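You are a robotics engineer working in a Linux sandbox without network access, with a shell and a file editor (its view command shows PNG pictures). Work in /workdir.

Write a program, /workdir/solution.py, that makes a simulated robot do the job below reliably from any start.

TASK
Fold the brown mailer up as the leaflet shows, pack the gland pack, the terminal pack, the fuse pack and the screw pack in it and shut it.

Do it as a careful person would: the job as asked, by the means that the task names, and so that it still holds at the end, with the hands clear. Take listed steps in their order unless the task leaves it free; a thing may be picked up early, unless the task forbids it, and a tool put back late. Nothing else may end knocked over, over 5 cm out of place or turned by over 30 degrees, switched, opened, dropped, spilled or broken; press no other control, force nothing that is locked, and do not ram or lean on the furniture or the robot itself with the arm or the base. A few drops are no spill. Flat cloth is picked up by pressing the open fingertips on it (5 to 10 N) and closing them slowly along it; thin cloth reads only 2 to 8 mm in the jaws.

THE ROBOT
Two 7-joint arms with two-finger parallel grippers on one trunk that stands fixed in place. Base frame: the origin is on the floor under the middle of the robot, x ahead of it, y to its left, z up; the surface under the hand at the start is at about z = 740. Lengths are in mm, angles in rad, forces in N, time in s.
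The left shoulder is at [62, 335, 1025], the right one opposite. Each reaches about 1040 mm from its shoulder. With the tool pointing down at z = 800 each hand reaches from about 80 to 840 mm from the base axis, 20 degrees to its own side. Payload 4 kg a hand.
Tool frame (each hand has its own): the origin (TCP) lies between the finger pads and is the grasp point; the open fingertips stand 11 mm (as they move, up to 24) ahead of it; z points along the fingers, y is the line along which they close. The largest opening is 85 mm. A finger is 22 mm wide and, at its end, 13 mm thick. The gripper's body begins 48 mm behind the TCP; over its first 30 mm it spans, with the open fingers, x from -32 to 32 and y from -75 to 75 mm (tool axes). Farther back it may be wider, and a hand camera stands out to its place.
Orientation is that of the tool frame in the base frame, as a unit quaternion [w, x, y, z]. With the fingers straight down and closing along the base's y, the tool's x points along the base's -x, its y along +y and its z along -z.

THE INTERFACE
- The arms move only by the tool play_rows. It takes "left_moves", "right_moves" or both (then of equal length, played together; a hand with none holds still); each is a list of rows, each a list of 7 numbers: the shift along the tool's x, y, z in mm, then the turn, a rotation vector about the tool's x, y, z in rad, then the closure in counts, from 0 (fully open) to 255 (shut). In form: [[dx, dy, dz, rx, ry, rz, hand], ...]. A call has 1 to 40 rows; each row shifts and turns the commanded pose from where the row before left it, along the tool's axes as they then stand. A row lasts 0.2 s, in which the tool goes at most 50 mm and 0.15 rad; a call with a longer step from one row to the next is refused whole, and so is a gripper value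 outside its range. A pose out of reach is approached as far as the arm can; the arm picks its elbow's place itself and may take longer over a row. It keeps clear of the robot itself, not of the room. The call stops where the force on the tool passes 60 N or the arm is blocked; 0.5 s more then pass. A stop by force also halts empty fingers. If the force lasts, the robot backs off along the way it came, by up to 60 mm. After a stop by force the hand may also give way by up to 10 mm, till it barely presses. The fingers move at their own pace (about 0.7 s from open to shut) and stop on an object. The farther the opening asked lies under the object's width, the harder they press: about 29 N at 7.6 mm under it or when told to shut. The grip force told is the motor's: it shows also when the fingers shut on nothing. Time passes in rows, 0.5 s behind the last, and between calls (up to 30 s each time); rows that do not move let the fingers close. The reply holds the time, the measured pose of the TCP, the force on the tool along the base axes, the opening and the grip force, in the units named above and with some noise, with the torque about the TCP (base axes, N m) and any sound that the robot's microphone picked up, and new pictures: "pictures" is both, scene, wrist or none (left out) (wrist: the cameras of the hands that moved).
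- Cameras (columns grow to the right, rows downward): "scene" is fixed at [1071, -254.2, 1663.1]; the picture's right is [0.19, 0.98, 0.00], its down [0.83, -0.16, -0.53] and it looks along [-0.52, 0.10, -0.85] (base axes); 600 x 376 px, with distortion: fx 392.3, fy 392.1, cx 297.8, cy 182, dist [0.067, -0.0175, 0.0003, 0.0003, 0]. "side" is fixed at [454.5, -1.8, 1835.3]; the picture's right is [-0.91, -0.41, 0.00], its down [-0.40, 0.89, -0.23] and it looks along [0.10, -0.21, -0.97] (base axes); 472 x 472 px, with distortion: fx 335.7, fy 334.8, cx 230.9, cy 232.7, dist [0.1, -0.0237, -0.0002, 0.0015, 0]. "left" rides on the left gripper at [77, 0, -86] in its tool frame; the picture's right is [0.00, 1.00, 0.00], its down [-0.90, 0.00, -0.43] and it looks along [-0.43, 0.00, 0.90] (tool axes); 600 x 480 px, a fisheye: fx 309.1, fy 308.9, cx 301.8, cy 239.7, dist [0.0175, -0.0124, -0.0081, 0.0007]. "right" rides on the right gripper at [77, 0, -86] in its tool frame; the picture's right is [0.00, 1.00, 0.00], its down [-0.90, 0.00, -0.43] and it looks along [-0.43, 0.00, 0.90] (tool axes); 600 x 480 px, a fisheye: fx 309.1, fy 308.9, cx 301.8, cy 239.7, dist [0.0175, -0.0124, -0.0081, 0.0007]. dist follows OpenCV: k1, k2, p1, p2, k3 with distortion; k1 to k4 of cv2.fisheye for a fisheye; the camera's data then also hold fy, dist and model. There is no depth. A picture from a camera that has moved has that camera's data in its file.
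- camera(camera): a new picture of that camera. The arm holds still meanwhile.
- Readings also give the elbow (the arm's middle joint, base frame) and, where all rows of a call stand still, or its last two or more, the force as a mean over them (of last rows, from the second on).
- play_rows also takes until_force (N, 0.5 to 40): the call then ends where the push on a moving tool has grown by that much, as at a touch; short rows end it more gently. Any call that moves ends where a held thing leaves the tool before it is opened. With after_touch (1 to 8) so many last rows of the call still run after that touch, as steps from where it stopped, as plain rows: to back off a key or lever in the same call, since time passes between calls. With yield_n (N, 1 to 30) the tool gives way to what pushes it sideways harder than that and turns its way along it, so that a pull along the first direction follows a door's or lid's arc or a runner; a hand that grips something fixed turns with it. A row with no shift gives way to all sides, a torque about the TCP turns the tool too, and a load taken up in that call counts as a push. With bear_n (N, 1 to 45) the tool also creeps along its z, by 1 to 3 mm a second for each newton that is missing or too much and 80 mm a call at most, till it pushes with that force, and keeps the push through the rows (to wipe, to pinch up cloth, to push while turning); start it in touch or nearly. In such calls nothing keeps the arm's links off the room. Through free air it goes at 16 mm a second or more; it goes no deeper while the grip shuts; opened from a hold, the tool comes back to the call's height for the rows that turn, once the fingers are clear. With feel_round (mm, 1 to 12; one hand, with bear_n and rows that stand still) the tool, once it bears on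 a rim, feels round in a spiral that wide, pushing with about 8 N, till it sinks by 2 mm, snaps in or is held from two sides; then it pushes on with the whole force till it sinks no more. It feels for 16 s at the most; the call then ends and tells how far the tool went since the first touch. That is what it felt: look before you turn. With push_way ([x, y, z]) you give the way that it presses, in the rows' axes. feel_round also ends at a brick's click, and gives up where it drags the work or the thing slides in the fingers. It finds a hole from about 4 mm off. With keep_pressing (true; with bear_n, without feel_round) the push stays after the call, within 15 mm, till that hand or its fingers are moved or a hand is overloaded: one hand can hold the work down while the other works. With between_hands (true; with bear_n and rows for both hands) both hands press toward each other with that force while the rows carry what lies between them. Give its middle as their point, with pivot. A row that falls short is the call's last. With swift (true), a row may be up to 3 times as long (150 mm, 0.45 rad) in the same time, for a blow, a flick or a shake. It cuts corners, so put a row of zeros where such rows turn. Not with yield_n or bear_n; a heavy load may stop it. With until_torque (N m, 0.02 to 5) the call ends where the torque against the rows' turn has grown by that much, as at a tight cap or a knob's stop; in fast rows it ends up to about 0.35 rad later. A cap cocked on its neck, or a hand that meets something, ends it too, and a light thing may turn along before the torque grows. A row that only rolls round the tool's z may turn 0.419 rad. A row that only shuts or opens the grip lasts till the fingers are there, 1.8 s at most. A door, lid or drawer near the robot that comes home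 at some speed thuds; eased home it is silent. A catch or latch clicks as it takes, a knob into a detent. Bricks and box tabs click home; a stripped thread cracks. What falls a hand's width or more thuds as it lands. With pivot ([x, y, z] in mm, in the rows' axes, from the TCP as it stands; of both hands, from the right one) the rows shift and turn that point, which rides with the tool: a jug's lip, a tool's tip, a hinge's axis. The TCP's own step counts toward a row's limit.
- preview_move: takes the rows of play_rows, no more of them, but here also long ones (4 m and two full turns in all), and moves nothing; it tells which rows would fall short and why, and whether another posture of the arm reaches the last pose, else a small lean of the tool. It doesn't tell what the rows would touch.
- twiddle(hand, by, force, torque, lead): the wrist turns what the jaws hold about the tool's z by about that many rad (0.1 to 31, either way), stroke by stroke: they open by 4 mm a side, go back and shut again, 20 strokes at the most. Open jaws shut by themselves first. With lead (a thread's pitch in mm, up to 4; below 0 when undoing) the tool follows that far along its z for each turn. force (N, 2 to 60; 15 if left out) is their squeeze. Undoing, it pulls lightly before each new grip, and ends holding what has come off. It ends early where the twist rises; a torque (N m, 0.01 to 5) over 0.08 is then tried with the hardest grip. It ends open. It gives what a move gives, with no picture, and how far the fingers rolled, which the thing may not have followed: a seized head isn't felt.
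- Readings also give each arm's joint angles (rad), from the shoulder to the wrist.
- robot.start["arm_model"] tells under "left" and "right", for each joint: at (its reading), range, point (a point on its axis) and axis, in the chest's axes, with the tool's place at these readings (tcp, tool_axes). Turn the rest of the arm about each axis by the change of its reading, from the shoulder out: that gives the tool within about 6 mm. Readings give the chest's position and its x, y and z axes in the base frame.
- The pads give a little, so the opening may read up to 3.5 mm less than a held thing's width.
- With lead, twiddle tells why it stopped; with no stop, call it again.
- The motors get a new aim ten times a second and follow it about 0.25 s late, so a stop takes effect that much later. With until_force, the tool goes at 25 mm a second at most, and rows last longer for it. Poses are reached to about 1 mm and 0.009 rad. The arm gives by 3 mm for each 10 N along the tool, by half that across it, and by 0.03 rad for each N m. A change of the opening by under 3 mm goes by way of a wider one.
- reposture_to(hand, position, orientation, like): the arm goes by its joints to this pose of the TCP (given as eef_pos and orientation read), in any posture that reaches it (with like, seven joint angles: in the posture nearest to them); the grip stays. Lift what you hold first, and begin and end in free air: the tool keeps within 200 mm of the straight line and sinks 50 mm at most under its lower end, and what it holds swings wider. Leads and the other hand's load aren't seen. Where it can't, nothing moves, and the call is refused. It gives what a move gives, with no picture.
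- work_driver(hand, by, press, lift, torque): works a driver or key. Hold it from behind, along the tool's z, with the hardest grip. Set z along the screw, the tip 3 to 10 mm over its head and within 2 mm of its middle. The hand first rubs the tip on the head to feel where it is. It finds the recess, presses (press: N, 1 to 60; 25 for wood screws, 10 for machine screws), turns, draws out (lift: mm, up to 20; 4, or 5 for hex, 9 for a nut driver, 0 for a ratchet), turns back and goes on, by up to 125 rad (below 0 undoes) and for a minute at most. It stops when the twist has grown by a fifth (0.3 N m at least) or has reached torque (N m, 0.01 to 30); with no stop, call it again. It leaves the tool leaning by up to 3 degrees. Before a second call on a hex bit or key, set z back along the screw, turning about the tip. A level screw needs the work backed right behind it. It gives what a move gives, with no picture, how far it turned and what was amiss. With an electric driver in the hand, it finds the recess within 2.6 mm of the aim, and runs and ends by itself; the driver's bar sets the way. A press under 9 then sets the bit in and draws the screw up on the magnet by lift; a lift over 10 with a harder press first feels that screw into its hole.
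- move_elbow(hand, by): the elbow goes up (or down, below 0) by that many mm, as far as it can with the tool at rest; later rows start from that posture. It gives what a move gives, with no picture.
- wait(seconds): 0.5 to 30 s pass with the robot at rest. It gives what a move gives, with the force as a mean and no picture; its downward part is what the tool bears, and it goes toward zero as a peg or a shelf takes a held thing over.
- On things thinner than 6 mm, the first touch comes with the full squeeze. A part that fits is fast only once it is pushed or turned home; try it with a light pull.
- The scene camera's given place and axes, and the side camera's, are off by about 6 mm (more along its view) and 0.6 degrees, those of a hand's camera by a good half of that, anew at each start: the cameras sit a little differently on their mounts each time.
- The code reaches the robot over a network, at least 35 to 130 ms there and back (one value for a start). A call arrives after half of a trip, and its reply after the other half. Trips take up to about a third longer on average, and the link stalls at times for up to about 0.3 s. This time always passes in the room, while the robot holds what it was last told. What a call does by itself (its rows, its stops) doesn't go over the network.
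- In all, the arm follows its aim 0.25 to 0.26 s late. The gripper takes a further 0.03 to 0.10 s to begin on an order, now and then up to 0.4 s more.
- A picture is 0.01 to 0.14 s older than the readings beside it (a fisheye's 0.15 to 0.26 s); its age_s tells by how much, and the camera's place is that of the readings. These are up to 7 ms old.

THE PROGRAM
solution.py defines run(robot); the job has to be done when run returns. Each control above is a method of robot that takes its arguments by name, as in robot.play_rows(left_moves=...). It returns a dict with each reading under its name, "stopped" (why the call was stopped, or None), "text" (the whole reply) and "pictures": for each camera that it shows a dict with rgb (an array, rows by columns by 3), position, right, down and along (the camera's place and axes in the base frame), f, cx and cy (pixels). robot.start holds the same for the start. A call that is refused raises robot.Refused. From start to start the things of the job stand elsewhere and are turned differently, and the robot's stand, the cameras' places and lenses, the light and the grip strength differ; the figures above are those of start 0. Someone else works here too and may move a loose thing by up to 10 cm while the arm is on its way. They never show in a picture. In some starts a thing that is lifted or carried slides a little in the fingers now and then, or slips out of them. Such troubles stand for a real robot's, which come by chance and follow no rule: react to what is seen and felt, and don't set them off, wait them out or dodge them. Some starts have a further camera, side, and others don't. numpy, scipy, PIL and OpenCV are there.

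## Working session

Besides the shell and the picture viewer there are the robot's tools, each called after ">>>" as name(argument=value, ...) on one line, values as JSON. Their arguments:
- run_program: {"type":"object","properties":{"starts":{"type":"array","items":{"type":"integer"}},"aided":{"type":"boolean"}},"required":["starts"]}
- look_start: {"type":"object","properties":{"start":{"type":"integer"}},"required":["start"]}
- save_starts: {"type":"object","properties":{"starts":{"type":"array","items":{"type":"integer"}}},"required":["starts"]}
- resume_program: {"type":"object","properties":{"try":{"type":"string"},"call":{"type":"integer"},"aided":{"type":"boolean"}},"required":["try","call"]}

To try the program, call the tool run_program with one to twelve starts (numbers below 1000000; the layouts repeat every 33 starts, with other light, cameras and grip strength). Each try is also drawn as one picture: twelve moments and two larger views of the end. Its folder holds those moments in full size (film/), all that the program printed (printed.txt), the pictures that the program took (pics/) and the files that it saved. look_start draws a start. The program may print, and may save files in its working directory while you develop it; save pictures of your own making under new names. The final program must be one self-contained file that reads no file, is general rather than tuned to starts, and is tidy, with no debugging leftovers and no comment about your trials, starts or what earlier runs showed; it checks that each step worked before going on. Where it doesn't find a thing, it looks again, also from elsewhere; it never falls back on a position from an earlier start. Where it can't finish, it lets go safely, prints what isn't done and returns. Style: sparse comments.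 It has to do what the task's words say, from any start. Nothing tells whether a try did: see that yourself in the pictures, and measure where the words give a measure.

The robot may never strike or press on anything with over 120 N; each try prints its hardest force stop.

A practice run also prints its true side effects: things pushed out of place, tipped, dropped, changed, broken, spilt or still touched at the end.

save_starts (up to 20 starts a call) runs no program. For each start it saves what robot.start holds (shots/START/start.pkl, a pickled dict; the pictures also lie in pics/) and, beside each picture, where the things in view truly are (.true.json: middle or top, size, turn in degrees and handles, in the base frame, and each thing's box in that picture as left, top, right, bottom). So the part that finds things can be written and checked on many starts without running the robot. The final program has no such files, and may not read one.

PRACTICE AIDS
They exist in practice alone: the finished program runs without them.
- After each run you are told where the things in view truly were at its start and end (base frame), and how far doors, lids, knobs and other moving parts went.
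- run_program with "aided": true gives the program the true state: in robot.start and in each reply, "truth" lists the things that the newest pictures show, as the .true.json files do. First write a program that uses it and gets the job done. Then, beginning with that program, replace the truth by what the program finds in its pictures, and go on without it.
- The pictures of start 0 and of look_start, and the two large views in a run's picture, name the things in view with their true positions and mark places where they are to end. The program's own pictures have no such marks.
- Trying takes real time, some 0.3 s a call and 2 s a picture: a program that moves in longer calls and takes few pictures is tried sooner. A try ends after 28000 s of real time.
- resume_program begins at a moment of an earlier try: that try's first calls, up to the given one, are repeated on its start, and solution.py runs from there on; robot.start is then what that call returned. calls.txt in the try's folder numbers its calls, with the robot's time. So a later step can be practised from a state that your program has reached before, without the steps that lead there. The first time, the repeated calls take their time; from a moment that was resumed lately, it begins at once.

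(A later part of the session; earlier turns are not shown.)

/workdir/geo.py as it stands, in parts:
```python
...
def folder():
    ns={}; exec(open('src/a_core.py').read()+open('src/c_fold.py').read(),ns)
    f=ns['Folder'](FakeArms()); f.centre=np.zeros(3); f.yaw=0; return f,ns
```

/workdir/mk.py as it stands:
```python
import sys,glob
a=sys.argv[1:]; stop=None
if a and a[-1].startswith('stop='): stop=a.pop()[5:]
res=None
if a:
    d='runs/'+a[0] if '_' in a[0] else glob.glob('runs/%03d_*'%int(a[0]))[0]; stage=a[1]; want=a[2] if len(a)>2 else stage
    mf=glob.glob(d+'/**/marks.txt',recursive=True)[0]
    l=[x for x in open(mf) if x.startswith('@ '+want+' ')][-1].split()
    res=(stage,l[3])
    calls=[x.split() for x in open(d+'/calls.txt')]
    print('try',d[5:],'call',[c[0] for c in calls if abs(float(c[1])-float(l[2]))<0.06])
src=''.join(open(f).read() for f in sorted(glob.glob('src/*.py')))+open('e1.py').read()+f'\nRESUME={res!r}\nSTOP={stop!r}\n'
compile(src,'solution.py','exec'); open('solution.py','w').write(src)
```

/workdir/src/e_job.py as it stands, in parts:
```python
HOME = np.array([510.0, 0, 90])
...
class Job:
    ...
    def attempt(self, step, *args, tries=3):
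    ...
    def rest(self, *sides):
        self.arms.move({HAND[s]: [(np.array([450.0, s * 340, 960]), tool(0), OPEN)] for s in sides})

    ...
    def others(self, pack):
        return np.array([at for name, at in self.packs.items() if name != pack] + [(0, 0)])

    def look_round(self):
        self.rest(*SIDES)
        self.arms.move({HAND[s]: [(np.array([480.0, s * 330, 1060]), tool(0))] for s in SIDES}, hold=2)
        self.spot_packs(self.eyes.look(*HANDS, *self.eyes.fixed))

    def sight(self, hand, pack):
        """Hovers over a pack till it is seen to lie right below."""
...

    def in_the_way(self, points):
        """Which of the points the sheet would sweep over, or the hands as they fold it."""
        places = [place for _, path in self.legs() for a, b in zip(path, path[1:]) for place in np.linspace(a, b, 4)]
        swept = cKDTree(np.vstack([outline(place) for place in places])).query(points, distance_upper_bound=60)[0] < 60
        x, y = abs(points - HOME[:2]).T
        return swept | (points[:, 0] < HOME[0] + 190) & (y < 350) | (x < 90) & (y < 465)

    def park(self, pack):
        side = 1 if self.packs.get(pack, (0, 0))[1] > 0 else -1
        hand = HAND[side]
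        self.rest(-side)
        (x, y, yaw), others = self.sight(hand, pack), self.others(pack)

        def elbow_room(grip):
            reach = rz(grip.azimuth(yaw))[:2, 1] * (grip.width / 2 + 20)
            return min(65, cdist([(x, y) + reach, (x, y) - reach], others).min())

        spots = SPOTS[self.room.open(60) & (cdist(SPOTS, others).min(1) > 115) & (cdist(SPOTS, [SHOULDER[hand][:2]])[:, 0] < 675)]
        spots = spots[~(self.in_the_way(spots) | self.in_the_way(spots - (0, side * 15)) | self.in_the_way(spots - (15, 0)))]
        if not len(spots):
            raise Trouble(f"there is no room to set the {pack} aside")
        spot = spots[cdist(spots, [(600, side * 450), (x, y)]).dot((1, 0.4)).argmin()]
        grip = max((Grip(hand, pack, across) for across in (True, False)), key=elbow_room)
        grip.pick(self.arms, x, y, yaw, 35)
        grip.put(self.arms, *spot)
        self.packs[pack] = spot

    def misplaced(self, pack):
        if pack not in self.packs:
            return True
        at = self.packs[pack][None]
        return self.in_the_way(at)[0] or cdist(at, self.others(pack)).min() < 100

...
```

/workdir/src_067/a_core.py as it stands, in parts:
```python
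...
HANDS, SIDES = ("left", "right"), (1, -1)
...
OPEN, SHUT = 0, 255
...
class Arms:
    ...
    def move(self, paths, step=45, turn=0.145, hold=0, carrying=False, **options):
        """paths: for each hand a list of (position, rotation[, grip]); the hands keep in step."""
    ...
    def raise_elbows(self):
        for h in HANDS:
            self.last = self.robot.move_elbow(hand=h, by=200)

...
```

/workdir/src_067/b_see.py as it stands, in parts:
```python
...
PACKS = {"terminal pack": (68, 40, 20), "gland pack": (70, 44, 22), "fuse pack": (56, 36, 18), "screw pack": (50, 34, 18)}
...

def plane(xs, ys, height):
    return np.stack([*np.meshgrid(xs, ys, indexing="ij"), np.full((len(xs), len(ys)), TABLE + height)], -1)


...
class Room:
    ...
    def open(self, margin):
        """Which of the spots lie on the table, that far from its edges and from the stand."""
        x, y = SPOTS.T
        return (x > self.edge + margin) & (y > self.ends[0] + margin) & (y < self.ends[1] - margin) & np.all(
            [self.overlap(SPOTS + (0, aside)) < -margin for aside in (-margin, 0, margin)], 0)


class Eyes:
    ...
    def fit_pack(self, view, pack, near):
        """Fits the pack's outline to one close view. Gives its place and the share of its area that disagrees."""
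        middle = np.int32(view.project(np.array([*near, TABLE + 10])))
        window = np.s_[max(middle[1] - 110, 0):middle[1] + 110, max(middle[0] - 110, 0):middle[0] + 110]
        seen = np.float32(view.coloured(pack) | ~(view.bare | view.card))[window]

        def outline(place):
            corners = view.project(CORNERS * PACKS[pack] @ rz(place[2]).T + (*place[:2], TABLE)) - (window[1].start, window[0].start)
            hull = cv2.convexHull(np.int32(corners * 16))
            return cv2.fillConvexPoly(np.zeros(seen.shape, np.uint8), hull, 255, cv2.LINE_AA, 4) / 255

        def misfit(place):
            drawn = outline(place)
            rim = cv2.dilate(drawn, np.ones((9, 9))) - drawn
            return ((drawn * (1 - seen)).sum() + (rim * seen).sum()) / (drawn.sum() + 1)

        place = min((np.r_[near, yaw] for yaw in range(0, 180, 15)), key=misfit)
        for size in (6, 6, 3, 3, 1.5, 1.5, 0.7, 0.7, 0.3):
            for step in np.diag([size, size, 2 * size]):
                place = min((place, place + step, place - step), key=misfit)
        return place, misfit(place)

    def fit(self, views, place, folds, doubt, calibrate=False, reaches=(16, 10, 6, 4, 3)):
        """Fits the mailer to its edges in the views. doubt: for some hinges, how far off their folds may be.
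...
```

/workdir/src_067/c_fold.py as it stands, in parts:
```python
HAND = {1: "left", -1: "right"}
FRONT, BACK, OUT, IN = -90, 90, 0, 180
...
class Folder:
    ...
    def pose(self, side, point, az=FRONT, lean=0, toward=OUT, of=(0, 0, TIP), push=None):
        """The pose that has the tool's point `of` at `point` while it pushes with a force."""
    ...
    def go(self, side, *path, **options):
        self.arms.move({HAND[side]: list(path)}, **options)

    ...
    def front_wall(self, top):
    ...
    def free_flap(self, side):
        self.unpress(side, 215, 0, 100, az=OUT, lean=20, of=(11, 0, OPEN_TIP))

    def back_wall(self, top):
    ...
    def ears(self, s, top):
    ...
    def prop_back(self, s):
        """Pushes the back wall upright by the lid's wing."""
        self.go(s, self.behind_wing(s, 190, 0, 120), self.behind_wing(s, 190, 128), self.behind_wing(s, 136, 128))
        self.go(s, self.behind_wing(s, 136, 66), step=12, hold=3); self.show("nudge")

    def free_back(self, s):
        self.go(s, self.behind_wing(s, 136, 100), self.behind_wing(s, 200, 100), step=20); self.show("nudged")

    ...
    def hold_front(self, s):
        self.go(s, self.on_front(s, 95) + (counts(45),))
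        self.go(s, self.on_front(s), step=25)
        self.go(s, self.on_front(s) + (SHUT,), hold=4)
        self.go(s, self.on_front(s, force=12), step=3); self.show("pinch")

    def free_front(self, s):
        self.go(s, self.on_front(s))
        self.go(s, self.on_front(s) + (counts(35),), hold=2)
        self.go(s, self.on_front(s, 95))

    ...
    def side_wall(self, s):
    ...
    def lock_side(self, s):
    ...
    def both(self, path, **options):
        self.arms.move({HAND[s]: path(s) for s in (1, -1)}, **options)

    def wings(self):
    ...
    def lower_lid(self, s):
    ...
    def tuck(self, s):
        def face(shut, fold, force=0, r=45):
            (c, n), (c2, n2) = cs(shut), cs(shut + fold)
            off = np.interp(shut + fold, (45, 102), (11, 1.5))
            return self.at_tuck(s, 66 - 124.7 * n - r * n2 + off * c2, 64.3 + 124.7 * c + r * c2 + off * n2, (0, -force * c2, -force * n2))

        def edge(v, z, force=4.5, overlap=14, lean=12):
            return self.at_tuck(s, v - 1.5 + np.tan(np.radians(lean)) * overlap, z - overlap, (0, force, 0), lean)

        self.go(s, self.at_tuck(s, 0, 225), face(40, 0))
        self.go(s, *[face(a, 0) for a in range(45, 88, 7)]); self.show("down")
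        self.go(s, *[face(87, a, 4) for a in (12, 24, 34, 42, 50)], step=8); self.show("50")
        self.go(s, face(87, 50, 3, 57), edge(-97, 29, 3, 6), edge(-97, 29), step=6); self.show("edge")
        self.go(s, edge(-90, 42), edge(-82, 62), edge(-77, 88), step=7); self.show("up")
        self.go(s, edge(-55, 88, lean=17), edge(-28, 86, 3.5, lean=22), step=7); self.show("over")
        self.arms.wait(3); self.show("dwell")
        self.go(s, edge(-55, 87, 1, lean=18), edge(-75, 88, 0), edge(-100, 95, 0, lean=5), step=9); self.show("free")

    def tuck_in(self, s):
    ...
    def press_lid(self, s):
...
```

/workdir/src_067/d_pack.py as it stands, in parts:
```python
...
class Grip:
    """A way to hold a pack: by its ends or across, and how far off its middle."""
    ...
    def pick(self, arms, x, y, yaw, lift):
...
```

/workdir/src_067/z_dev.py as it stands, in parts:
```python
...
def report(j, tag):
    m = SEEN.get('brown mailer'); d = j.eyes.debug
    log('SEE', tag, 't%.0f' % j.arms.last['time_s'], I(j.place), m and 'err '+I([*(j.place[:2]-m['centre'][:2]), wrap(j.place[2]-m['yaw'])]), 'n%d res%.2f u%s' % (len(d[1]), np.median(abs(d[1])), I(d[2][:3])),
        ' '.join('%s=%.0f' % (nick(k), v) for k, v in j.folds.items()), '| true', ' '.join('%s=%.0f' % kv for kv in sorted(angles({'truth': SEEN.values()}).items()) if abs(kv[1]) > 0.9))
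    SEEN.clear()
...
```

View /workdir/runs/068_start28/film.png

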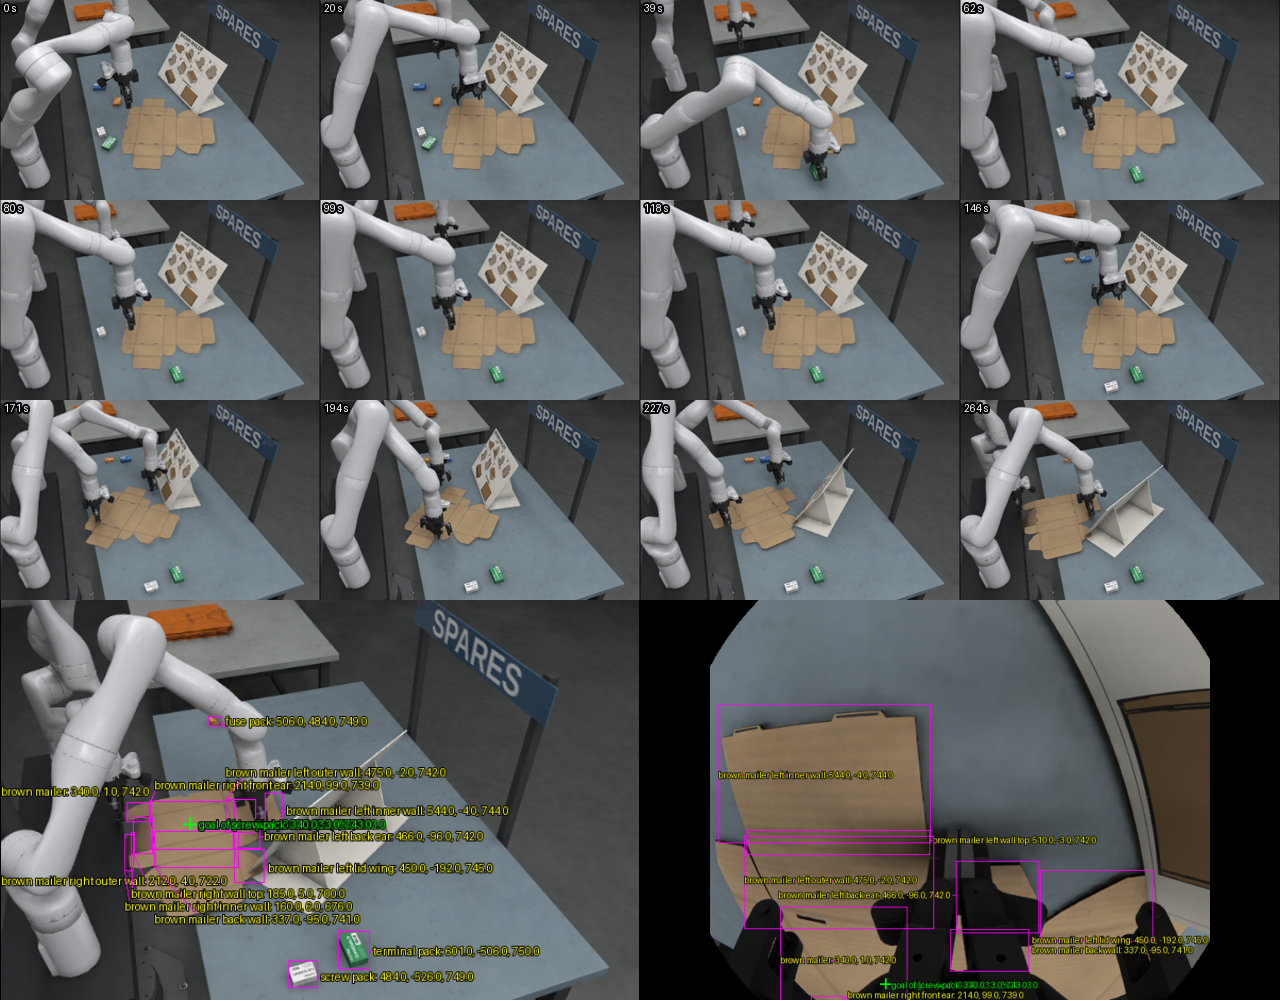

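```bash
cd /workdir
python3 - <<'EOF'
import re
p='src/b_see.py'; s=open(p).read()
s=s.replace('''        place = min((np.r_[near, yaw] for yaw in range(0, 180, 15)), key=misfit)
        for size in (6, 6, 3, 3, 1.5, 1.5, 0.7, 0.7, 0.3):
            for step in np.diag([size, size, 2 * size]):
                place = min((place, place + step, place - step), key=misfit)
        return place, misfit(place)
''','''        sizes = np.outer((6, 6, 3, 3, 1.5, 1.5, 0.7, 0.7, 0.3), (1, 1, 2))
        place = min((descend(misfit, np.r_[near, yaw], sizes) for yaw in range(0, 180, 30)), key=misfit)
        return place, misfit(place)
''')
s=s.replace('''def plane(xs, ys, height):''','''def descend(cost, x, sizes):
    least = cost(x)
    for step in np.vstack([np.diag(size) for size in sizes]):
        for other in (x + step, x - step):
            if (new := cost(other)) < least:
                x, least = other, new
                break
    return x


def plane(xs, ys, height):''')
open(p,'w').write(s)

p='src/e_job.py'; s=open(p).read()
s=s.replace('''    def in_the_way(self, points):''','''    def in_the_way(self, points, margin=0):''')
s=s.replace('''query(points, distance_upper_bound=60)[0] < 60
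        x, y = abs(points - HOME[:2]).T
        return swept | (points[:, 0] < HOME[0] + 190) & (y < 350) | (x < 90) & (y < 465)''','''query(points, distance_upper_bound=90)[0] < 55 + margin
        x, y = abs(points - HOME[:2]).T - margin
        return swept | (points[:, 0] < HOME[0] + 180 + margin) & (y < 340) | (x < 85) & (y < 460)''')
s=s.replace('''        spots = spots[~(self.in_the_way(spots) | self.in_the_way(spots - (0, side * 15)) | self.in_the_way(spots - (15, 0)))]
''','''        spots = spots[~self.in_the_way(spots, 22)]
''')
s=s.replace('''        side = 1 if self.packs.get(pack, (0, 0))[1] > 0 else -1
        hand = HAND[side]
        self.rest(-side)''','''        side = self.side_of(pack)
        hand = HAND[side]
        self.rest(-side)''')
s=s.replace('''    def look_round(self):''','''    def side_of(self, pack):
        """Each hand takes the two packs that lie nearer to it, as long as it reaches them."""
        ys = {name: self.packs.get(name, (0, 0))[1] for name in PACKS}
        left = ys[pack] > 0 if abs(ys[pack]) > 150 else pack in sorted(ys, key=ys.get)[2:]
        return 1 if left else -1

    def look_round(self):''')
s=s.replace("cdist(at, self.others(pack)).min() < 100","cdist(at, self.others(pack)).min() < 92")
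s+='''
    def look(self, expected, doubt, sides=SIDES):
        f = self.folder
        self.arms.move({HAND[s]: [f.pose(s, (215, -60, 230), az=OUT, lean=20) + (OPEN,)] for s in sides}, hold=2)
        views = self.eyes.look(*[HAND[s] for s in sides], *self.eyes.fixed)
        self.place, self.folds, _ = self.eyes.fit(views, self.place, {**self.folds, **expected}, doubt); self.report("look")

    def raise_front(self):
        self.look({}, {})
        self.folder.front_wall(160)
        self.look({"front": 87}, {"front": 10})

    def raise_back(self):
        self.folder.back_wall(160)
        self.folder.free_flap(-1)
        self.look({"back": 89}, {"front": 5, "back": 10, "lid": 5, "tuck": 5})

    def fold_ears(self, s):
        f = self.folder
        f.hold_front(-s)
        f.ears(s, 160)
        f.free_front(-s)
        self.clear(-s)
        self.look({("front ear", s): 85, ("back ear", s): 80}, {"front": 5, "back": 5, "lid": 5, "tuck": 5, ("front ear", s): 15, ("back ear", s): 15})

    def clear(self, s):
        self.folder.go(s, self.folder.pose(s, (190, -50, 130), az=OUT, lean=15))

    def roll_side(self, s):
        f = self.folder
        f.hold_front(-s)
        f.prop_back(s)
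        f.free_back(s)
        f.side_wall(s)
        f.lock_side(s)
        f.free_front(-s)
        self.clear(-s)
        self.clear(s)
        self.look({("front ear", s): 90, ("back ear", s): 90, ("outer", s): 90, ("top", s): 90, ("inner", s): 90}, {"front": 3, "back": 3, "lid": 5, "tuck": 5})

    def slots(self):
        order = sorted(PACKS, key=lambda pack: -self.packs[pack][1])
        pairs = {s: sorted(order[::s][:2], key=lambda pack: -s * PACKS[pack][0]) for s in SIDES}
        return [(pairs[s][i], s, min(76 - PACKS[pairs[s][i]][0] / 2, 45), row * (3.5 + PACKS[pairs[s][i]][1] / 2)) for i, row in enumerate((1, -1)) for s in SIDES]

    def stow(self, pack, side, u, v):
        hand = HAND[side]
        self.rest(-side)
        grip = Grip(hand, pack, off=max(v - 14, 0))
        grip.pick(self.arms, *self.sight(hand, pack), 80)
        grip.stow(self.folder, side, u, v)
        self.packed.append(pack)
        del self.packs[pack]
        self.look({}, {"lid": 5}, [side])

    def fill(self):
        self.look_round()
        for slot in self.slots():
            self.attempt(self.stow, *slot)

    def fold_wings(self):
        f = self.folder
        self.look({}, {"back": 3, "lid": 5, "tuck": 5})
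        f.both(lambda s: [f.pose(s, (190, 0, 230), az=OUT, lean=12)])
        self.arms.raise_elbows()
        f.wings()
        f.lower_lid(1)

    def fold_tuck(self):
        self.look({"lid": 67, ("wing", 1): 88, ("wing", -1): 88}, {"back": 3, "lid": 10, "tuck": 10}, [1])
        self.folder.tuck(1)

    def shut(self):
        self.folder.tuck_in(1)
        self.folder.press_lid(1)
        self.look({"lid": 92, "tuck": 88}, {"back": 3, "lid": 5})
'''
open(p,'w').write(s)
EOF
cat > e1.py <<'EOF'
STAGES=[('unwind',Job.unwind),('home',Job.bring_home),('front',Job.raise_front),('back',Job.raise_back),('ears1',lambda j:j.fold_ears(1)),('ears2',lambda j:j.fold_ears(-1)),
('side1',lambda j:j.roll_side(-1)),('side2',lambda j:j.roll_side(1)),('fill',Job.fill),('wings',Job.fold_wings),('tuck',Job.fold_tuck),('shut',Job.shut)]
EOF
python3 mk.py; cat dev.py; ls runs/068_start0 runs/068_start0/pics | head -30
```

```text
import glob,pickle,numpy as np,types
exec(''.join(open(f).read() for f in sorted(glob.glob('/workdir/src/[a-x]*.py'))))
from tr import things
from PIL import Image
np.set_printoptions(suppress=True,precision=2,linewidth=200)
def start(i):
    return types.SimpleNamespace(start=pickle.load(open(f'/workdir/shots/{i}/start.pkl','rb')))
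def overlay(view,place,folds,found=None,k=2):
    im=cv2.resize(view.shot['rgb'],None,fx=k,fy=k,interpolation=cv2.INTER_CUBIC)
    for n,(R,p) in frames(place,folds).items():
        for a in view.project(RIMS[n][0]@R.T+p): cv2.circle(im,tuple(np.int32((a+.5)*k-.5)),1,(0,0,255),-1)
    if found:
        F=frames(place,folds)
        for n,pts,nor,off in found:
            at=view.project(pts@F[n][0].T+F[n][1]); e=at+nor*(off-(at*nor).sum(1))[:,None]
            for a in e: cv2.circle(im,tuple(np.int32((a+.5)*k-.5)),1,(255,0,0),-1)
    return im
import json,os
def shot(path):
    d={k:(np.array(v) if isinstance(v,list) else v) for k,v in json.load(open(path+'.json')).items()}; d['rgb']=np.array(Image.open(path+'.png').convert('RGB')); return d
def replay(run):
    d='/workdir/runs/%s/pics/'%run
    names=sorted(os.path.basename(f)[:-4] for f in glob.glob(d+'*.png'))
    pics={n[4:]:shot(d+n) for n in names if n.startswith('000')}
    eyes=Eyes(types.SimpleNamespace(start={'pictures':{k:pics[k] for k in ('scene','side','left','right') if k in pics}}))
    return eyes,{n:(lambda n=n:View(n[4:],shot(d+n),eyes)) for n in names if not n.startswith('000')}
runs/068_start0:
calls.txt
film
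film.png
log.txt
marks.txt
pics
printed.txt
solution.py

runs/068_start0/pics:
000_left.json
000_left.png
000_right.json
000_right.png
000_scene.json
000_scene.png
000_side.json
000_side.png
008_left.json
008_left.png
009_right.json
009_right.png
013_left.json
013_left.png
014_right.json
014_right.png
015_scene.json
015_scene.png
016_side.json
```

```bash
cd /workdir && sed -i 's/self.go(s, self.at_tuck(s, 0, 225), face(40, 0))/self.go(s, self.at_tuck(s, 0, 225) + (SHUT,), face(40, 0))/' src/c_fold.py && python3 mk.py
```

```text
(no output)
```

>>> run_program(starts=[13,8,15,24], aided=true)

```text
start 13: the program ran to its end; ended at 637 s after 362 calls; force stops 1, the hardest at 66 N; side effects: kit box front is still touched; kit box left side is still touched; kit box left roll is still touched; picture: runs/069_start13/film.png
truly, at the start (base frame, mm): brown mailer middle [675.0, 100.0, 741.0], turned 97.0 degrees; gland pack middle [732.0, 377.0, 751.0], turned -51.0 degrees; brown mailer inside top [671.0, 100.0, 743.0], turned 97.0 degrees; terminal pack middle [564.0, -339.0, 750.0], turned 5.0 degrees; fuse pack middle [528.0, 341.0, 749.0], turned -80.0 degrees; screw pack middle [600.0, -181.0, 749.0], turned -57.0 degrees; brown mailer right inner wall middle [650.0, 303.0, 741.0], turned to 0.0 degrees (shut 90.0, open 0.0); brown mailer right back ear middle [566.0, 216.0, 741.0], turned to 0.0 degrees (shut 90.0, open 0.0); brown mailer left lid wing middle [501.0, -38.0, 741.0], turned to 0.0 degrees (shut 90.0, open 0.0); brown mailer right wall top middle [654.0, 269.0, 741.0], turned to 0.0 degrees (shut 90.0, open 0.0); brown mailer right lid wing middle [471.0, 191.0, 741.0], turned to 0.0 degrees (shut 90.0,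 open 0.0); brown mailer left back ear middle [598.0, -39.0, 741.0], turned to 0.0 degrees (shut 90.0, open 0.0); brown mailer right outer wall middle [658.0, 234.0, 741.0], turned to 0.0 degrees (shut 90.0, open 0.0); brown mailer left inner wall middle [701.0, -102.0, 741.0], turned to 0.0 degrees (shut 90.0, open 0.0); brown mailer left wall top middle [697.0, -68.0, 741.0], turned to 0.0 degrees (shut 90.0, open 0.0); brown mailer left outer wall middle [692.0, -34.0, 741.0], turned to 0.0 degrees (shut 90.0, open 0.0)
truly, at the end (base frame, mm): brown mailer middle [511.0, 1.0, 741.0], turned 91.0 degrees; gland pack middle [484.0, 38.0, 754.0], turned 91.0 degrees; brown mailer inside top [507.0, 1.0, 743.0], turned 91.0 degrees; terminal pack middle [536.0, -43.0, 753.0], turned -89.0 degrees; fuse pack middle [536.0, 45.0, 752.0], turned -88.0 degrees; screw pack middle [492.0, -47.0, 752.0], turned -90.0 degrees; brown mailer left wall top middle [513.0, -99.0, 805.0], turned to 86.2 degrees (shut 90.0, open 0.0); brown mailer left outer wall middle [513.0, -102.0, 773.0], turned to 90.0 degrees (shut 90.0, open 0.0); brown mailer left inner wall middle [513.0, -95.0, 774.0], turned to 93.1 degrees (shut 90.0, open 0.0); brown mailer front wall middle [578.0, 2.0, 773.0], turned to 84.9 degrees (shut 90.0, open 0.0); brown mailer left front ear middle [551.0, -98.0, 774.0], turned to 90.6 degrees (shut 90.0, open 0.0); brown mailer left back ear middle [419.0, -130.0, 742.0], turned to 1.2 degrees (shut 90.0, open 0.0); brown mailer right front ear middle [547.0, 102.0, 774.0], turned to 89.5 degrees (shut 90.0, open 0.0); brown mailer right wall top middle [509.0, 101.0, 804.0], turned to 93.3 degrees (shut 90.0, open 0.0); brown mailer back wall middle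 [415.0, -1.0, 742.0], turned to 0.0 degrees (shut 90.0, open 0.0); brown mailer right inner wall middle [509.0, 97.0, 773.0], turned to 86.1 degrees (shut 90.0, open 0.0)
truly, parts that move: brown mailer right inner wall turns from 90 (shut) to 0 (open) degrees: 0 at the start, -0.1 to 109.2 on the way, 86.1 at the end; brown mailer right back ear turns from 90 (shut) to 0 (open) degrees: 0 at the start, 0 to 1.3 on the way, 1.2 at the end; brown mailer left lid wing turns from 90 (shut) to 0 (open) degrees: 0 at the start, 0 to 0.1 on the way, 0 at the end; brown mailer right wall top turns from 90 (shut) to 0 (open) degrees: 0 at the start, -0.1 to 99.4 on the way, 93.3 at the end; brown mailer right lid wing turns from 90 (shut) to 0 (open) degrees: 0 at the start, 0 to 0 on the way, -0 at the end; brown mailer left back ear turns from 90 (shut) to 0 (open) degrees: 0 at the start, 0 to 1.3 on the way, 1.2 at the end; brown mailer right outer wall turns from 90 (shut) to 0 (open) degrees: 0 at the start, -0.2 to 90.6 on the way, 89.5 at the end; brown mailer left inner wall turns from 90 (shut) to 0 (open) degrees: 0 at the start, 0 to 109.7 on the way, 93.1 at the end
TROUBLE in tuck stopped in row 5 (left hand): the force on the tool passed its limit at 66 N (the readings are from after the stop); the commanded pose is now the measured one

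start 8: the program ran to its end; ended at 278 s after 154 calls; force stops 0; side effects: kit box front is still touched; picture: runs/069_start8/film.png
truly, at the start (base frame, mm): brown mailer middle [496.0, 71.0, 741.0], turned -30.0 degrees; gland pack middle [365.0, 359.0, 751.0], turned 35.0 degrees; brown mailer inside top [498.0, 75.0, 743.0], turned -30.0 degrees; terminal pack middle [297.0, -158.0, 750.0], turned -53.0 degrees; fuse pack middle [286.0, 269.0, 749.0], turned -122.0 degrees; screw pack middle [324.0, -265.0, 749.0], turned 94.0 degrees; brown mailer left lid wing middle [490.0, 294.0, 741.0], turned to 0.0 degrees (shut 90.0, open 0.0); brown mailer front wall middle [448.0, -11.0, 741.0], turned to 0.0 degrees (shut 90.0, open 0.0); brown mailer tuck flap middle [635.0, 314.0, 741.0], turned to -0.0 degrees (shut 90.0, open 0.0); brown mailer right front ear middle [560.0, -74.0, 741.0], turned to -0.0 degrees (shut 90.0, open 0.0); brown mailer lid middle [590.0, 236.0, 741.0], turned to 0.0 degrees (shut 90.0, open 0.0); brown mailer left back ear middle [431.0, 217.0, 741.0], turned to 0.0 degrees (shut 90.0, open 0.0); brown mailer left front ear middle [337.0, 53.0, 741.0], turned to -0.0 degrees (shut 90.0, open 0.0); brown mailer right outer wall middle [613.0, 4.0, 741.0], turned to 0.0 degrees (shut 90.0, open 0.0); brown mailer back wall middle [543.0, 154.0, 741.0], turned to -0.0 degrees (shut 90.0, open 0.0); brown mailer right wall top middle [643.0, -13.0, 741.0], turned to 0.0 degrees (shut 90.0, open 0.0)
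truly, at the end (base frame, mm): brown mailer middle [517.0, 1.0, 742.0], turned 90.0 degrees; gland pack middle [365.0, 359.0, 751.0], turned 35.0 degrees; brown mailer inside top [513.0, 1.0, 743.0], turned 90.0 degrees; terminal pack middle [619.0, -444.0, 750.0], turned 1.0 degrees; fuse pack middle [619.0, 446.0, 749.0], turned 180.0 degrees; screw pack middle [507.0, -484.0, 749.0], turned -180.0 degrees; brown mailer front wall middle [582.0, 0.0, 773.0], turned to 87.2 degrees (shut 90.0, open 0.0); brown mailer right front ear middle [589.0, 128.0, 771.0], turned to -12.3 degrees (shut 90.0, open 0.0); brown mailer left front ear middle [588.0, -128.0, 771.0], turned to -12.3 degrees (shut 90.0, open 0.0); brown mailer left outer wall middle [516.0, -134.0, 742.0], turned to 0.1 degrees (shut 90.0, open 0.0); brown mailer right outer wall middle [518.0, 136.0, 742.0], turned to 0.2 degrees (shut 90.0, open 0.0); brown mailer right wall top middle [518.0, 171.0, 742.0], turned to 0.3 degrees (shut 90.0, open 0.0); brown mailer left wall top middle [516.0, -169.0, 742.0], turned to -0.4 degrees (shut 90.0, open 0.0); brown mailer back wall middle [444.0, 1.0, 772.0], turned to 73.1 degrees (shut 90.0, open 0.0); brown mailer right inner wall middle [518.0, 205.0, 742.0], turned to 0.0 degrees (shut 90.0, open 0.0); brown mailer left back ear middle [443.0, -128.0, 770.0], turned to -0.4 degrees (shut 90.0, open 0.0)
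truly, parts that move: brown mailer left lid wing turns from 90 (shut) to 0 (open) degrees: 0 at the start, 0 to 0 on the way, 0 at the end; brown mailer front wall turns from 90 (shut) to 0 (open) degrees: 0 at the start, 0 to 147.2 on the way, 87.2 at the end; brown mailer tuck flap turns from 90 (shut) to 0 (open) degrees: -0 at the start, -0 to 4.7 on the way, 0.2 at the end; brown mailer right front ear turns from 90 (shut) to 0 (open) degrees: -0 at the start, -28.2 to 0.1 on the way, -12.3 at the end; brown mailer lid turns from 90 (shut) to 0 (open) degrees: 0 at the start, 0 to 26.9 on the way, 10.9 at the end; brown mailer left back ear turns from 90 (shut) to 0 (open) degrees: 0 at the start, -8.8 to 0.3 on the way, -0.4 at the end; brown mailer left front ear turns from 90 (shut) to 0 (open) degrees: -0 at the start, -28.2 to 0.1 on the way, -12.3 at the end; brown mailer right outer wall turns from 90 (shut) to 0 (open) degrees: 0 at the start, 0 to 0.2 on the way, 0.2 at the end
TROUBLE in ears1 the left hand fell short by 98 mm and 35 degrees

start 15: the program ran to its end; ended at 382 s after 200 calls; force stops 1, the hardest at 64 N; side effects: kit box front is still touched; kit box left roll is still touched; kit box left inner is still touched; picture: runs/069_start15/film.png
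truly, at the start (base frame, mm): brown mailer middle [584.0, -179.0, 741.0], turned 39.0 degrees; gland pack middle [524.0, 319.0, 751.0], turned -113.0 degrees; brown mailer inside top [581.0, -176.0, 743.0], turned 39.0 degrees; terminal pack middle [451.0, -450.0, 750.0], turned 124.0 degrees; fuse pack middle [686.0, 201.0, 749.0], turned 5.0 degrees; screw pack middle [563.0, -421.0, 749.0], turned -121.0 degrees; brown mailer left front ear middle [543.0, -334.0, 741.0], turned to -0.0 degrees (shut 90.0, open 0.0); brown mailer right lid wing middle [553.0, 42.0, 741.0], turned to 0.0 degrees (shut 90.0, open 0.0); brown mailer left inner wall middle [425.0, -308.0, 741.0], turned to 0.0 degrees (shut 90.0, open 0.0); brown mailer left wall top middle [452.0, -286.0, 741.0], turned to 0.0 degrees (shut 90.0, open 0.0); brown mailer left outer wall middle [479.0, -264.0, 741.0], turned to 0.0 degrees (shut 90.0, open 0.0); brown mailer tuck flap middle [408.0, 38.0, 741.0], turned to -0.0 degrees (shut 90.0, open 0.0); brown mailer lid middle [464.0, -32.0, 741.0], turned to 0.0 degrees (shut 90.0, open 0.0); brown mailer right back ear middle [624.0, -25.0, 741.0], turned to 0.0 degrees (shut 90.0, open 0.0); brown mailer left back ear middle [424.0, -187.0, 741.0], turned to 0.0 degrees (shut 90.0, open 0.0); brown mailer front wall middle [644.0, -253.0, 741.0], turned to 0.0 degrees (shut 90.0, open 0.0)
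truly, at the end (base frame, mm): brown mailer middle [512.0, -4.0, 742.0], turned 91.0 degrees; gland pack middle [620.0, 445.0, 751.0], turned 180.0 degrees; brown mailer inside top [508.0, -4.0, 743.0], turned 91.0 degrees; terminal pack middle [626.0, -520.0, 750.0], turned -180.0 degrees; fuse pack middle [707.0, 364.0, 749.0], turned 0.0 degrees; screw pack middle [630.0, -406.0, 749.0], turned 180.0 degrees; brown mailer left wall top middle [513.0, -107.0, 805.0], turned to 79.9 degrees (shut 90.0, open 0.0); brown mailer left inner wall middle [513.0, -73.0, 804.0], turned to 16.7 degrees (shut 90.0, open 0.0); brown mailer front wall middle [578.0, -3.0, 773.0], turned to 87.6 degrees (shut 90.0, open 0.0); brown mailer left outer wall middle [513.0, -109.0, 773.0], turned to 87.2 degrees (shut 90.0, open 0.0); brown mailer right front ear middle [548.0, 94.0, 773.0], turned to 94.2 degrees (shut 90.0, open 0.0); brown mailer left front ear middle [550.0, -102.0, 773.0], turned to 93.6 degrees (shut 90.0, open 0.0); brown mailer left back ear middle [472.0, -95.0, 775.0], turned to 108.5 degrees (shut 90.0, open 0.0); brown mailer left lid wing middle [442.0, -120.0, 868.0], turned to 3.4 degrees (shut 90.0, open 0.0); brown mailer right back ear middle [472.0, 96.0, 775.0], turned to 89.3 degrees (shut 90.0, open 0.0); brown mailer right outer wall middle [511.0, 131.0, 742.0], turned to 0.6 degrees (shut 90.0, open 0.0)
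truly, parts that move: brown mailer left front ear turns from 90 (shut) to 0 (open) degrees: -0 at the start, -27.9 to 159.3 on the way, 93.6 at the end; brown mailer right lid wing turns from 90 (shut) to 0 (open) degrees: 0 at the start, 0 to 0.1 on the way, 0.1 at the end; brown mailer left inner wall turns from 90 (shut) to 0 (open) degrees: 0 at the start, 0 to 102.9 on the way, 16.7 at the end; brown mailer left wall top turns from 90 (shut) to 0 (open) degrees: 0 at the start, -0.4 to 79.9 on the way, 79.9 at the end; brown mailer left outer wall turns from 90 (shut) to 0 (open) degrees: 0 at the start, -0.2 to 90.5 on the way, 87.2 at the end; brown mailer tuck flap turns from 90 (shut) to 0 (open) degrees: -0 at the start, -1.1 to 4.8 on the way, 0.3 at the end; brown mailer lid turns from 90 (shut) to 0 (open) degrees: 0 at the start, -0.2 to 20.9 on the way, 6.2 at the end; brown mailer right back ear turns from 90 (shut) to 0 (open) degrees: 0 at the start, -0.3 to 152.9 on the way, 89.3 at the end
TROUBLE in side1 stopped in row 7 (right hand): the force on the tool passed its limit at 64 N (the readings are from after the stop); the commanded pose is now the measured one

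start 24: the program ran to its end; ended at 722 s after 417 calls; force stops 0; side effects: none; picture: runs/069_start24/film.png
truly, at the start (base frame, mm): brown mailer middle [421.0, 114.0, 741.0], turned -113.0 degrees; gland pack middle [644.0, 291.0, 751.0], turned 93.0 degrees; brown mailer inside top [424.0, 112.0, 743.0], turned -113.0 degrees; terminal pack middle [488.0, -200.0, 750.0], turned 173.0 degrees; fuse pack middle [363.0, 377.0, 749.0], turned 2.0 degrees; screw pack middle [406.0, -235.0, 749.0], turned -96.0 degrees; brown mailer left inner wall middle [500.0, 302.0, 741.0], turned to 0.0 degrees (shut 90.0, open 0.0); brown mailer right lid wing middle [551.0, -67.0, 741.0], turned to 0.0 degrees (shut 90.0, open 0.0); brown mailer left wall top middle [487.0, 270.0, 741.0], turned to 0.0 degrees (shut 90.0, open 0.0); brown mailer right back ear middle [457.0, -41.0, 741.0], turned to 0.0 degrees (shut 90.0, open 0.0); brown mailer left outer wall middle [473.0, 238.0, 741.0], turned to 0.0 degrees (shut 90.0, open 0.0); brown mailer left front ear middle [384.0, 269.0, 741.0], turned to -0.0 degrees (shut 90.0, open 0.0); brown mailer right inner wall middle [341.0, -74.0, 741.0], turned to 0.0 degrees (shut 90.0, open 0.0); brown mailer right wall top middle [354.0, -42.0, 741.0], turned to 0.0 degrees (shut 90.0, open 0.0); brown mailer left back ear middle [558.0, 196.0, 741.0], turned to 0.0 degrees (shut 90.0, open 0.0); brown mailer right outer wall middle [368.0, -10.0, 741.0], turned to 0.0 degrees (shut 90.0, open 0.0)
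truly, at the end (base frame, mm): brown mailer left wall top middle [467.0, -105.0, 804.0], turned to 91.4 degrees (shut 90.0, open 0.0); brown mailer right wall top middle [472.0, 96.0, 804.0], turned to 91.4 degrees (shut 90.0, open 0.0); brown mailer left outer wall middle [467.0, -108.0, 773.0], turned to 89.6 degrees (shut 90.0, open 0.0); brown mailer left lid wing middle [462.0, -97.0, 779.0], turned to 88.7 degrees (shut 90.0, open 0.0); brown mailer left inner wall middle [468.0, -101.0, 773.0], turned to 88.3 degrees (shut 90.0, open 0.0); brown mailer right outer wall middle [472.0, 99.0, 773.0], turned to 89.6 degrees (shut 90.0, open 0.0); brown mailer right lid wing middle [466.0, 88.0, 779.0], turned to 89.0 degrees (shut 90.0, open 0.0); brown mailer right inner wall middle [472.0, 92.0, 773.0], turned to 87.9 degrees (shut 90.0, open 0.0); brown mailer lid middle [463.0, -4.0, 802.0], turned to 96.2 degrees (shut 90.0, open 0.0); brown mailer front wall middle [533.0, -6.0, 773.0], turned to 90.4 degrees (shut 90.0, open 0.0); brown mailer tuck flap middle [528.0, -6.0, 772.0], turned to 82.8 degrees (shut 90.0, open 0.0); brown mailer back wall middle [403.0, -3.0, 773.0], turned to 85.9 degrees (shut 90.0, open 0.0)
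truly, parts that move: brown mailer left inner wall turns from 90 (shut) to 0 (open) degrees: 0 at the start, 0 to 107 on the way, 88.3 at the end; brown mailer right lid wing turns from 90 (shut) to 0 (open) degrees: 0 at the start, -0.3 to 94.1 on the way, 89 at the end; brown mailer left wall top turns from 90 (shut) to 0 (open) degrees: 0 at the start, -0.5 to 98 on the way, 91.4 at the end; brown mailer right back ear turns from 90 (shut) to 0 (open) degrees: 0 at the start, -17.7 to 156.7 on the way, 89.5 at the end; brown mailer left outer wall turns from 90 (shut) to 0 (open) degrees: 0 at the start, -0.4 to 90.5 on the way, 89.6 at the end; brown mailer left front ear turns from 90 (shut) to 0 (open) degrees: -0 at the start, -27.9 to 160.5 on the way, 90 at the end; brown mailer right inner wall turns from 90 (shut) to 0 (open) degrees: 0 at the start, 0 to 109.3 on the way, 87.9 at the end; brown mailer right wall top turns from 90 (shut) to 0 (open) degrees: 0 at the start, -0.2 to 98.4 on the way, 91.4 at the end
AGAIN the terminal pack isn't held as it should be t582 lFE=90 lIW=87 lOW=90 lWT=92 rBE=90 rIW=86 rOW=90 rWT=93 | 515,-5,741 y89 t0 | (345.9 68.3 197.1) (-0.1 -0.1 -0.0) | (432.0 -107.4 0.9) (-0.1 0.1 -0.3)
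reached shut
```

```bash
cd /workdir; sed -n '/-- front/,/-- ears2/p' runs/069_start13/log.txt | cut -c1-200; echo; sed -n '/-- front/,$p' runs/069_start8/log.txt | cut -c1-200; grep -h ROOM runs/069_start{13,8,15,24}/log.txt | uniq | head -20
```

```text
-- front
SEE look t165 (511.4 -0.8 91.1) err (-0.6 -0.8 0.1) n960 res0.13 u(0.2 0.2 0.1)  | true 
push t174 L=-1 | 512,1,741 y91 t0 | (28.6 -138.2 0.3) (-0.1 -12.0 0.2) | (31.4 30.8 3.7) (7.1 2.9 43.3)
lift1 t177 F=25 L=-1 | 511,1,741 y92 t0 | (30.1 -130.8 27.6) (1.5 -13.0 1.4) | (31.2 31.3 3.7) (6.9 3.8 43.5)
rel t179 F=6 L=-1 | 511,1,741 y92 t0 | (26.3 -140.5 0.6) (0.2 0.2 0.0) | (31.1 31.3 3.7) (6.7 4.0 43.3)
lift2 t182 F=48 L=-1 | 510,2,741 y92 t0 | (27.8 -116.0 40.7) (-2.2 -6.8 0.6) | (31.0 31.4 3.7) (7.0 3.6 42.9)
top t185 F=143 lFE=-16 rFE=-16 | 510,2,741 y92 t0 | (75.7 -37.7 29.3) (1.1 -2.9 15.3) | (30.8 31.4 3.7) (6.5 4.0 42.5)
away t193 F=84 L=-1 lFE=-10 rFE=-10 | 510,2,741 y92 t0 | (76.4 -122.4 89.2) (0.3 0.5 0.0) | (30.7 31.4 3.7) (5.8 4.7 43.5)
SEE look t198 (509.9 0.7 92.2) err (-0.1 -1.3 0.2) n921 res0.19 u(0.2 0.3 0.1) F=84 | true lFE=-10 rFE=-10
-- back
push t212 F=84 L=-2 lFE=-10 | 511,2,742 y92 t0 | (-38.5 318.0 -18.8) (1.0 3.9 0.3) | (201.5 -0.0 -6.7) (3.4 1.5 31.8)
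15 t214 F=84 L=7 T=2 lFE=-10 | 512,2,742 y92 t0 | (-38.2 310.2 43.8) (2.3 4.1 0.5) | (201.4 -0.2 -6.7) (3.2 2.7 31.3)
top t223 F=84 L=-1 lBE=1 lFE=-10 | 512,2,742 y92 t0 | (-41.6 28.2 18.7) (0.2 0.1 0.2) | (201.3 -0.2 -6.8) (3.7 2.8 31.2)
dwell t239 F=84 L=-1 lBE=1 lFE=-10 | 512,2,742 y92 t0 | (-41.6 28.1 18.8) (0.0 0.0 -0.0) | (201.2 -0.1 -6.8) (3.5 2.7 31.2)
away t244 F=84 lBE=1 lFE=-10 | 512,2,742 y92 t0 | (209.8 168.8 212.8) (1.0 -0.3 0.2) | (201.2 -0.1 -6.8) (2.8 2.4 30.5)
SEE look t250 (511.2 1.1 91.8) err (0.2 -0.9 -0.2) n679 res0.19 u(0.2 0.3 0.1) F=84 B=88 L=-0 T=0 | true lBE=1 lFE=-10 rFE=-10
-- ears1
pinch t258 F=88 lBE=1 lFE=-10 rFE=-10 | 511,1,742 y93 t0 | (215.9 -57.1 229.5) (-0.0 -0.2 0.2) | (41.9 -66.1 32.1) (1.4 1.9 11.2)
ear t274 F=88 lFE=-10 rFE=-10 | 511,1,742 y93 t0 | (63.0 34.7 18.5) (-0.0 0.1 0.0) | (41.7 -66.0 31.7) (0.5 0.8 10.8)
back ear t275 F=88 lFE=-10 rFE=-10 | 511,1,742 y93 t0 | (67.3 -11.4 84.7) (-0.1 0.1 0.1) | (41.7 -66.0 31.7) (-0.3 0.4 10.4)
ear t290 F=88 lFE=-10 rFE=162 | 511,1,742 y93 t0 | (61.4 -35.7 24.0) (0.2 0.5 -0.1) | (41.6 -65.9 31.6) (0.4 0.6 10.1)
ears t291 F=88 lFE=-10 rFE=96 | 511,1,742 y93 t0 | (66.0 10.3 84.8) (0.5 0.3 0.2) | (41.8 -65.8 31.7) (0.4 0.3 10.2)
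SEE look t300 (510.8 0.4 92.7) err (-0.2 -1.6 -0.3) n689 res0.19 u(0.2 0.3 0.1) F=85 B=89 L=0 T=0 lFE=88 lBE=80 | true lBE=1 lFE=-10 rFE=96
-- ears2

-- front
SEE look t169 (513.8 0.8 89.0) err (-0.2 -0.2 -0.0) n1159 res0.15 u(0.2 0.2 0.1)  | true 
push t178  | 515,1,741 y89 t0 | (28.7 -139.1 0.1) (0.7 -10.7 2.1) | (31.6 31.4 3.5) (7.9 3.8 45.4)
lift1 t180 F=24 | 514,2,741 y89 t0 | (29.8 -132.8 25.8) (0.9 -12.4 0.3) | (31.4 31.7 3.5) (6.0 4.1 46.0)
rel t182 F=6 | 514,2,741 y89 t0 | (27.6 -143.2 -0.1) (0.2 0.3 1.6) | (31.3 31.7 3.5) (7.0 3.6 45.4)
lift2 t186 F=48 | 514,2,741 y89 t0 | (27.5 -117.7 40.6) (-1.6 -8.7 3.3) | (31.2 31.8 3.5) (6.0 4.8 45.7)
top t189 F=144 lFE=-19 rFE=-19 | 514,2,741 y89 t0 | (74.0 -37.7 29.7) (1.4 -4.6 16.5) | (31.1 31.9 3.5) (6.5 4.3 46.1)
away t196 F=86 lFE=-12 rFE=-12 | 514,2,741 y89 t0 | (74.9 -121.9 88.7) (0.1 -0.4 -1.2) | (31.1 31.8 3.5) (6.4 4.3 44.7)
SEE look t201 (513.3 1.3 89.5) err (-0.7 0.3 0.5) n1077 res0.20 u(0.2 0.3 0.1) F=86 | true lFE=-12 rFE=-12
-- back
push t214 F=85 lFE=-12 | 516,1,742 y89 t0 | (-38.8 316.8 -17.5) (0.7 4.1 0.2) | (199.5 1.0 -6.5) (1.4 4.7 32.3)
15 t215 F=85 L=8 T=2 lFE=-12 | 516,1,742 y89 t0 | (-38.4 308.1 44.3) (1.3 4.2 0.1) | (199.5 0.9 -6.5) (0.7 3.6 31.4)
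top t224 B=139 F=85 L=11 lBE=-5 lFE=-12 rBE=-5 | 517,1,741 y89 t0 | (-39.9 32.5 24.0) (0.3 3.9 8.8) | (199.6 0.9 -6.4) (0.7 3.8 31.6)
dwell t240 B=140 F=85 L=11 lBE=-9 lFE=-12 rBE=-9 | 517,1,742 y89 t0 | (-39.5 32.1 23.0) (-0.5 1.7 6.5) | (199.5 0.8 -6.4) (0.7 3.8 31.8)
away t244 B=83 F=85 lFE=-12 | 517,1,742 y89 t0 | (211.9 168.9 218.9) (0.7 0.2 0.7) | (199.5 0.7 -6.5) (1.1 3.3 32.1)
SEE look t250 (516.5 0.7 88.8) err (-0.5 -0.3 -0.2) n1167 res0.21 u(0.2 0.3 0.1) F=86 B=83 L=11 T=-0 | true lFE=-12 rFE=-12
-- ears1
pinch t257 B=82 F=87 L=11 lFE=-12 rFE=-12 | 517,1,742 y89 t0 | (215.8 -54.2 227.4) (0.5 -0.2 0.0) | (41.9 -66.6 32.6) (2.1 0.6 10.9)
ear t272 B=73 F=87 L=11 lFE=-12 rBE=153 rFE=-12 | 517,1,742 y90 t0 | (62.0 33.9 15.5) (0.3 -0.4 0.2) | (41.6 -66.4 32.3) (1.6 0.8 11.1)
back ear t274 B=73 F=87 L=11 lFE=-12 rBE=90 rFE=-12 | 517,1,742 y90 t0 | (66.4 -10.9 84.8) (0.0 -0.3 -0.3) | (41.6 -66.4 32.3) (1.6 0.7 10.7)
TROUBLE in ears1 the left hand fell short by 98 mm and 35 degrees
at t278 B=73 F=87 lFE=-12 rFE=-12 | 517,1,742 y90 t0 | (124.9 -101.8 58.0) (-0.2 -0.1 0.2) | (41.6 -66.4 32.3) (1.7 1.9 11.9)
[0.443, 1.419, 0.621, 0.11, -0.473, 2.042, -0.323] [0.295, 0.888, -0.028, 1.398, -0.445, 0.84, -1.6]
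ROOM 400 [-550  745] 895 -95.0
ROOM 400 [-550  710] 895 -255.0
ROOM 250 [-600  695] 805 -86.0
ROOM 250 [-600  700] 805 -81.0
ROOM 250 [-600  695] 805 -58.0
ROOM 250 [-600  695] 805 -164.0
ROOM 300 [-715  600] 790 -26.0
ROOM 300 [-715  600] 790 -27.0
ROOM 300 [-715  595] 790 -160.0
ROOM 300 [-550  750] 850 -117.0
ROOM 300 [-550  745] 850 -101.0
ROOM 300 [-550  750] 850 -104.0
ROOM 300 [-550  745] 850 -211.0
```

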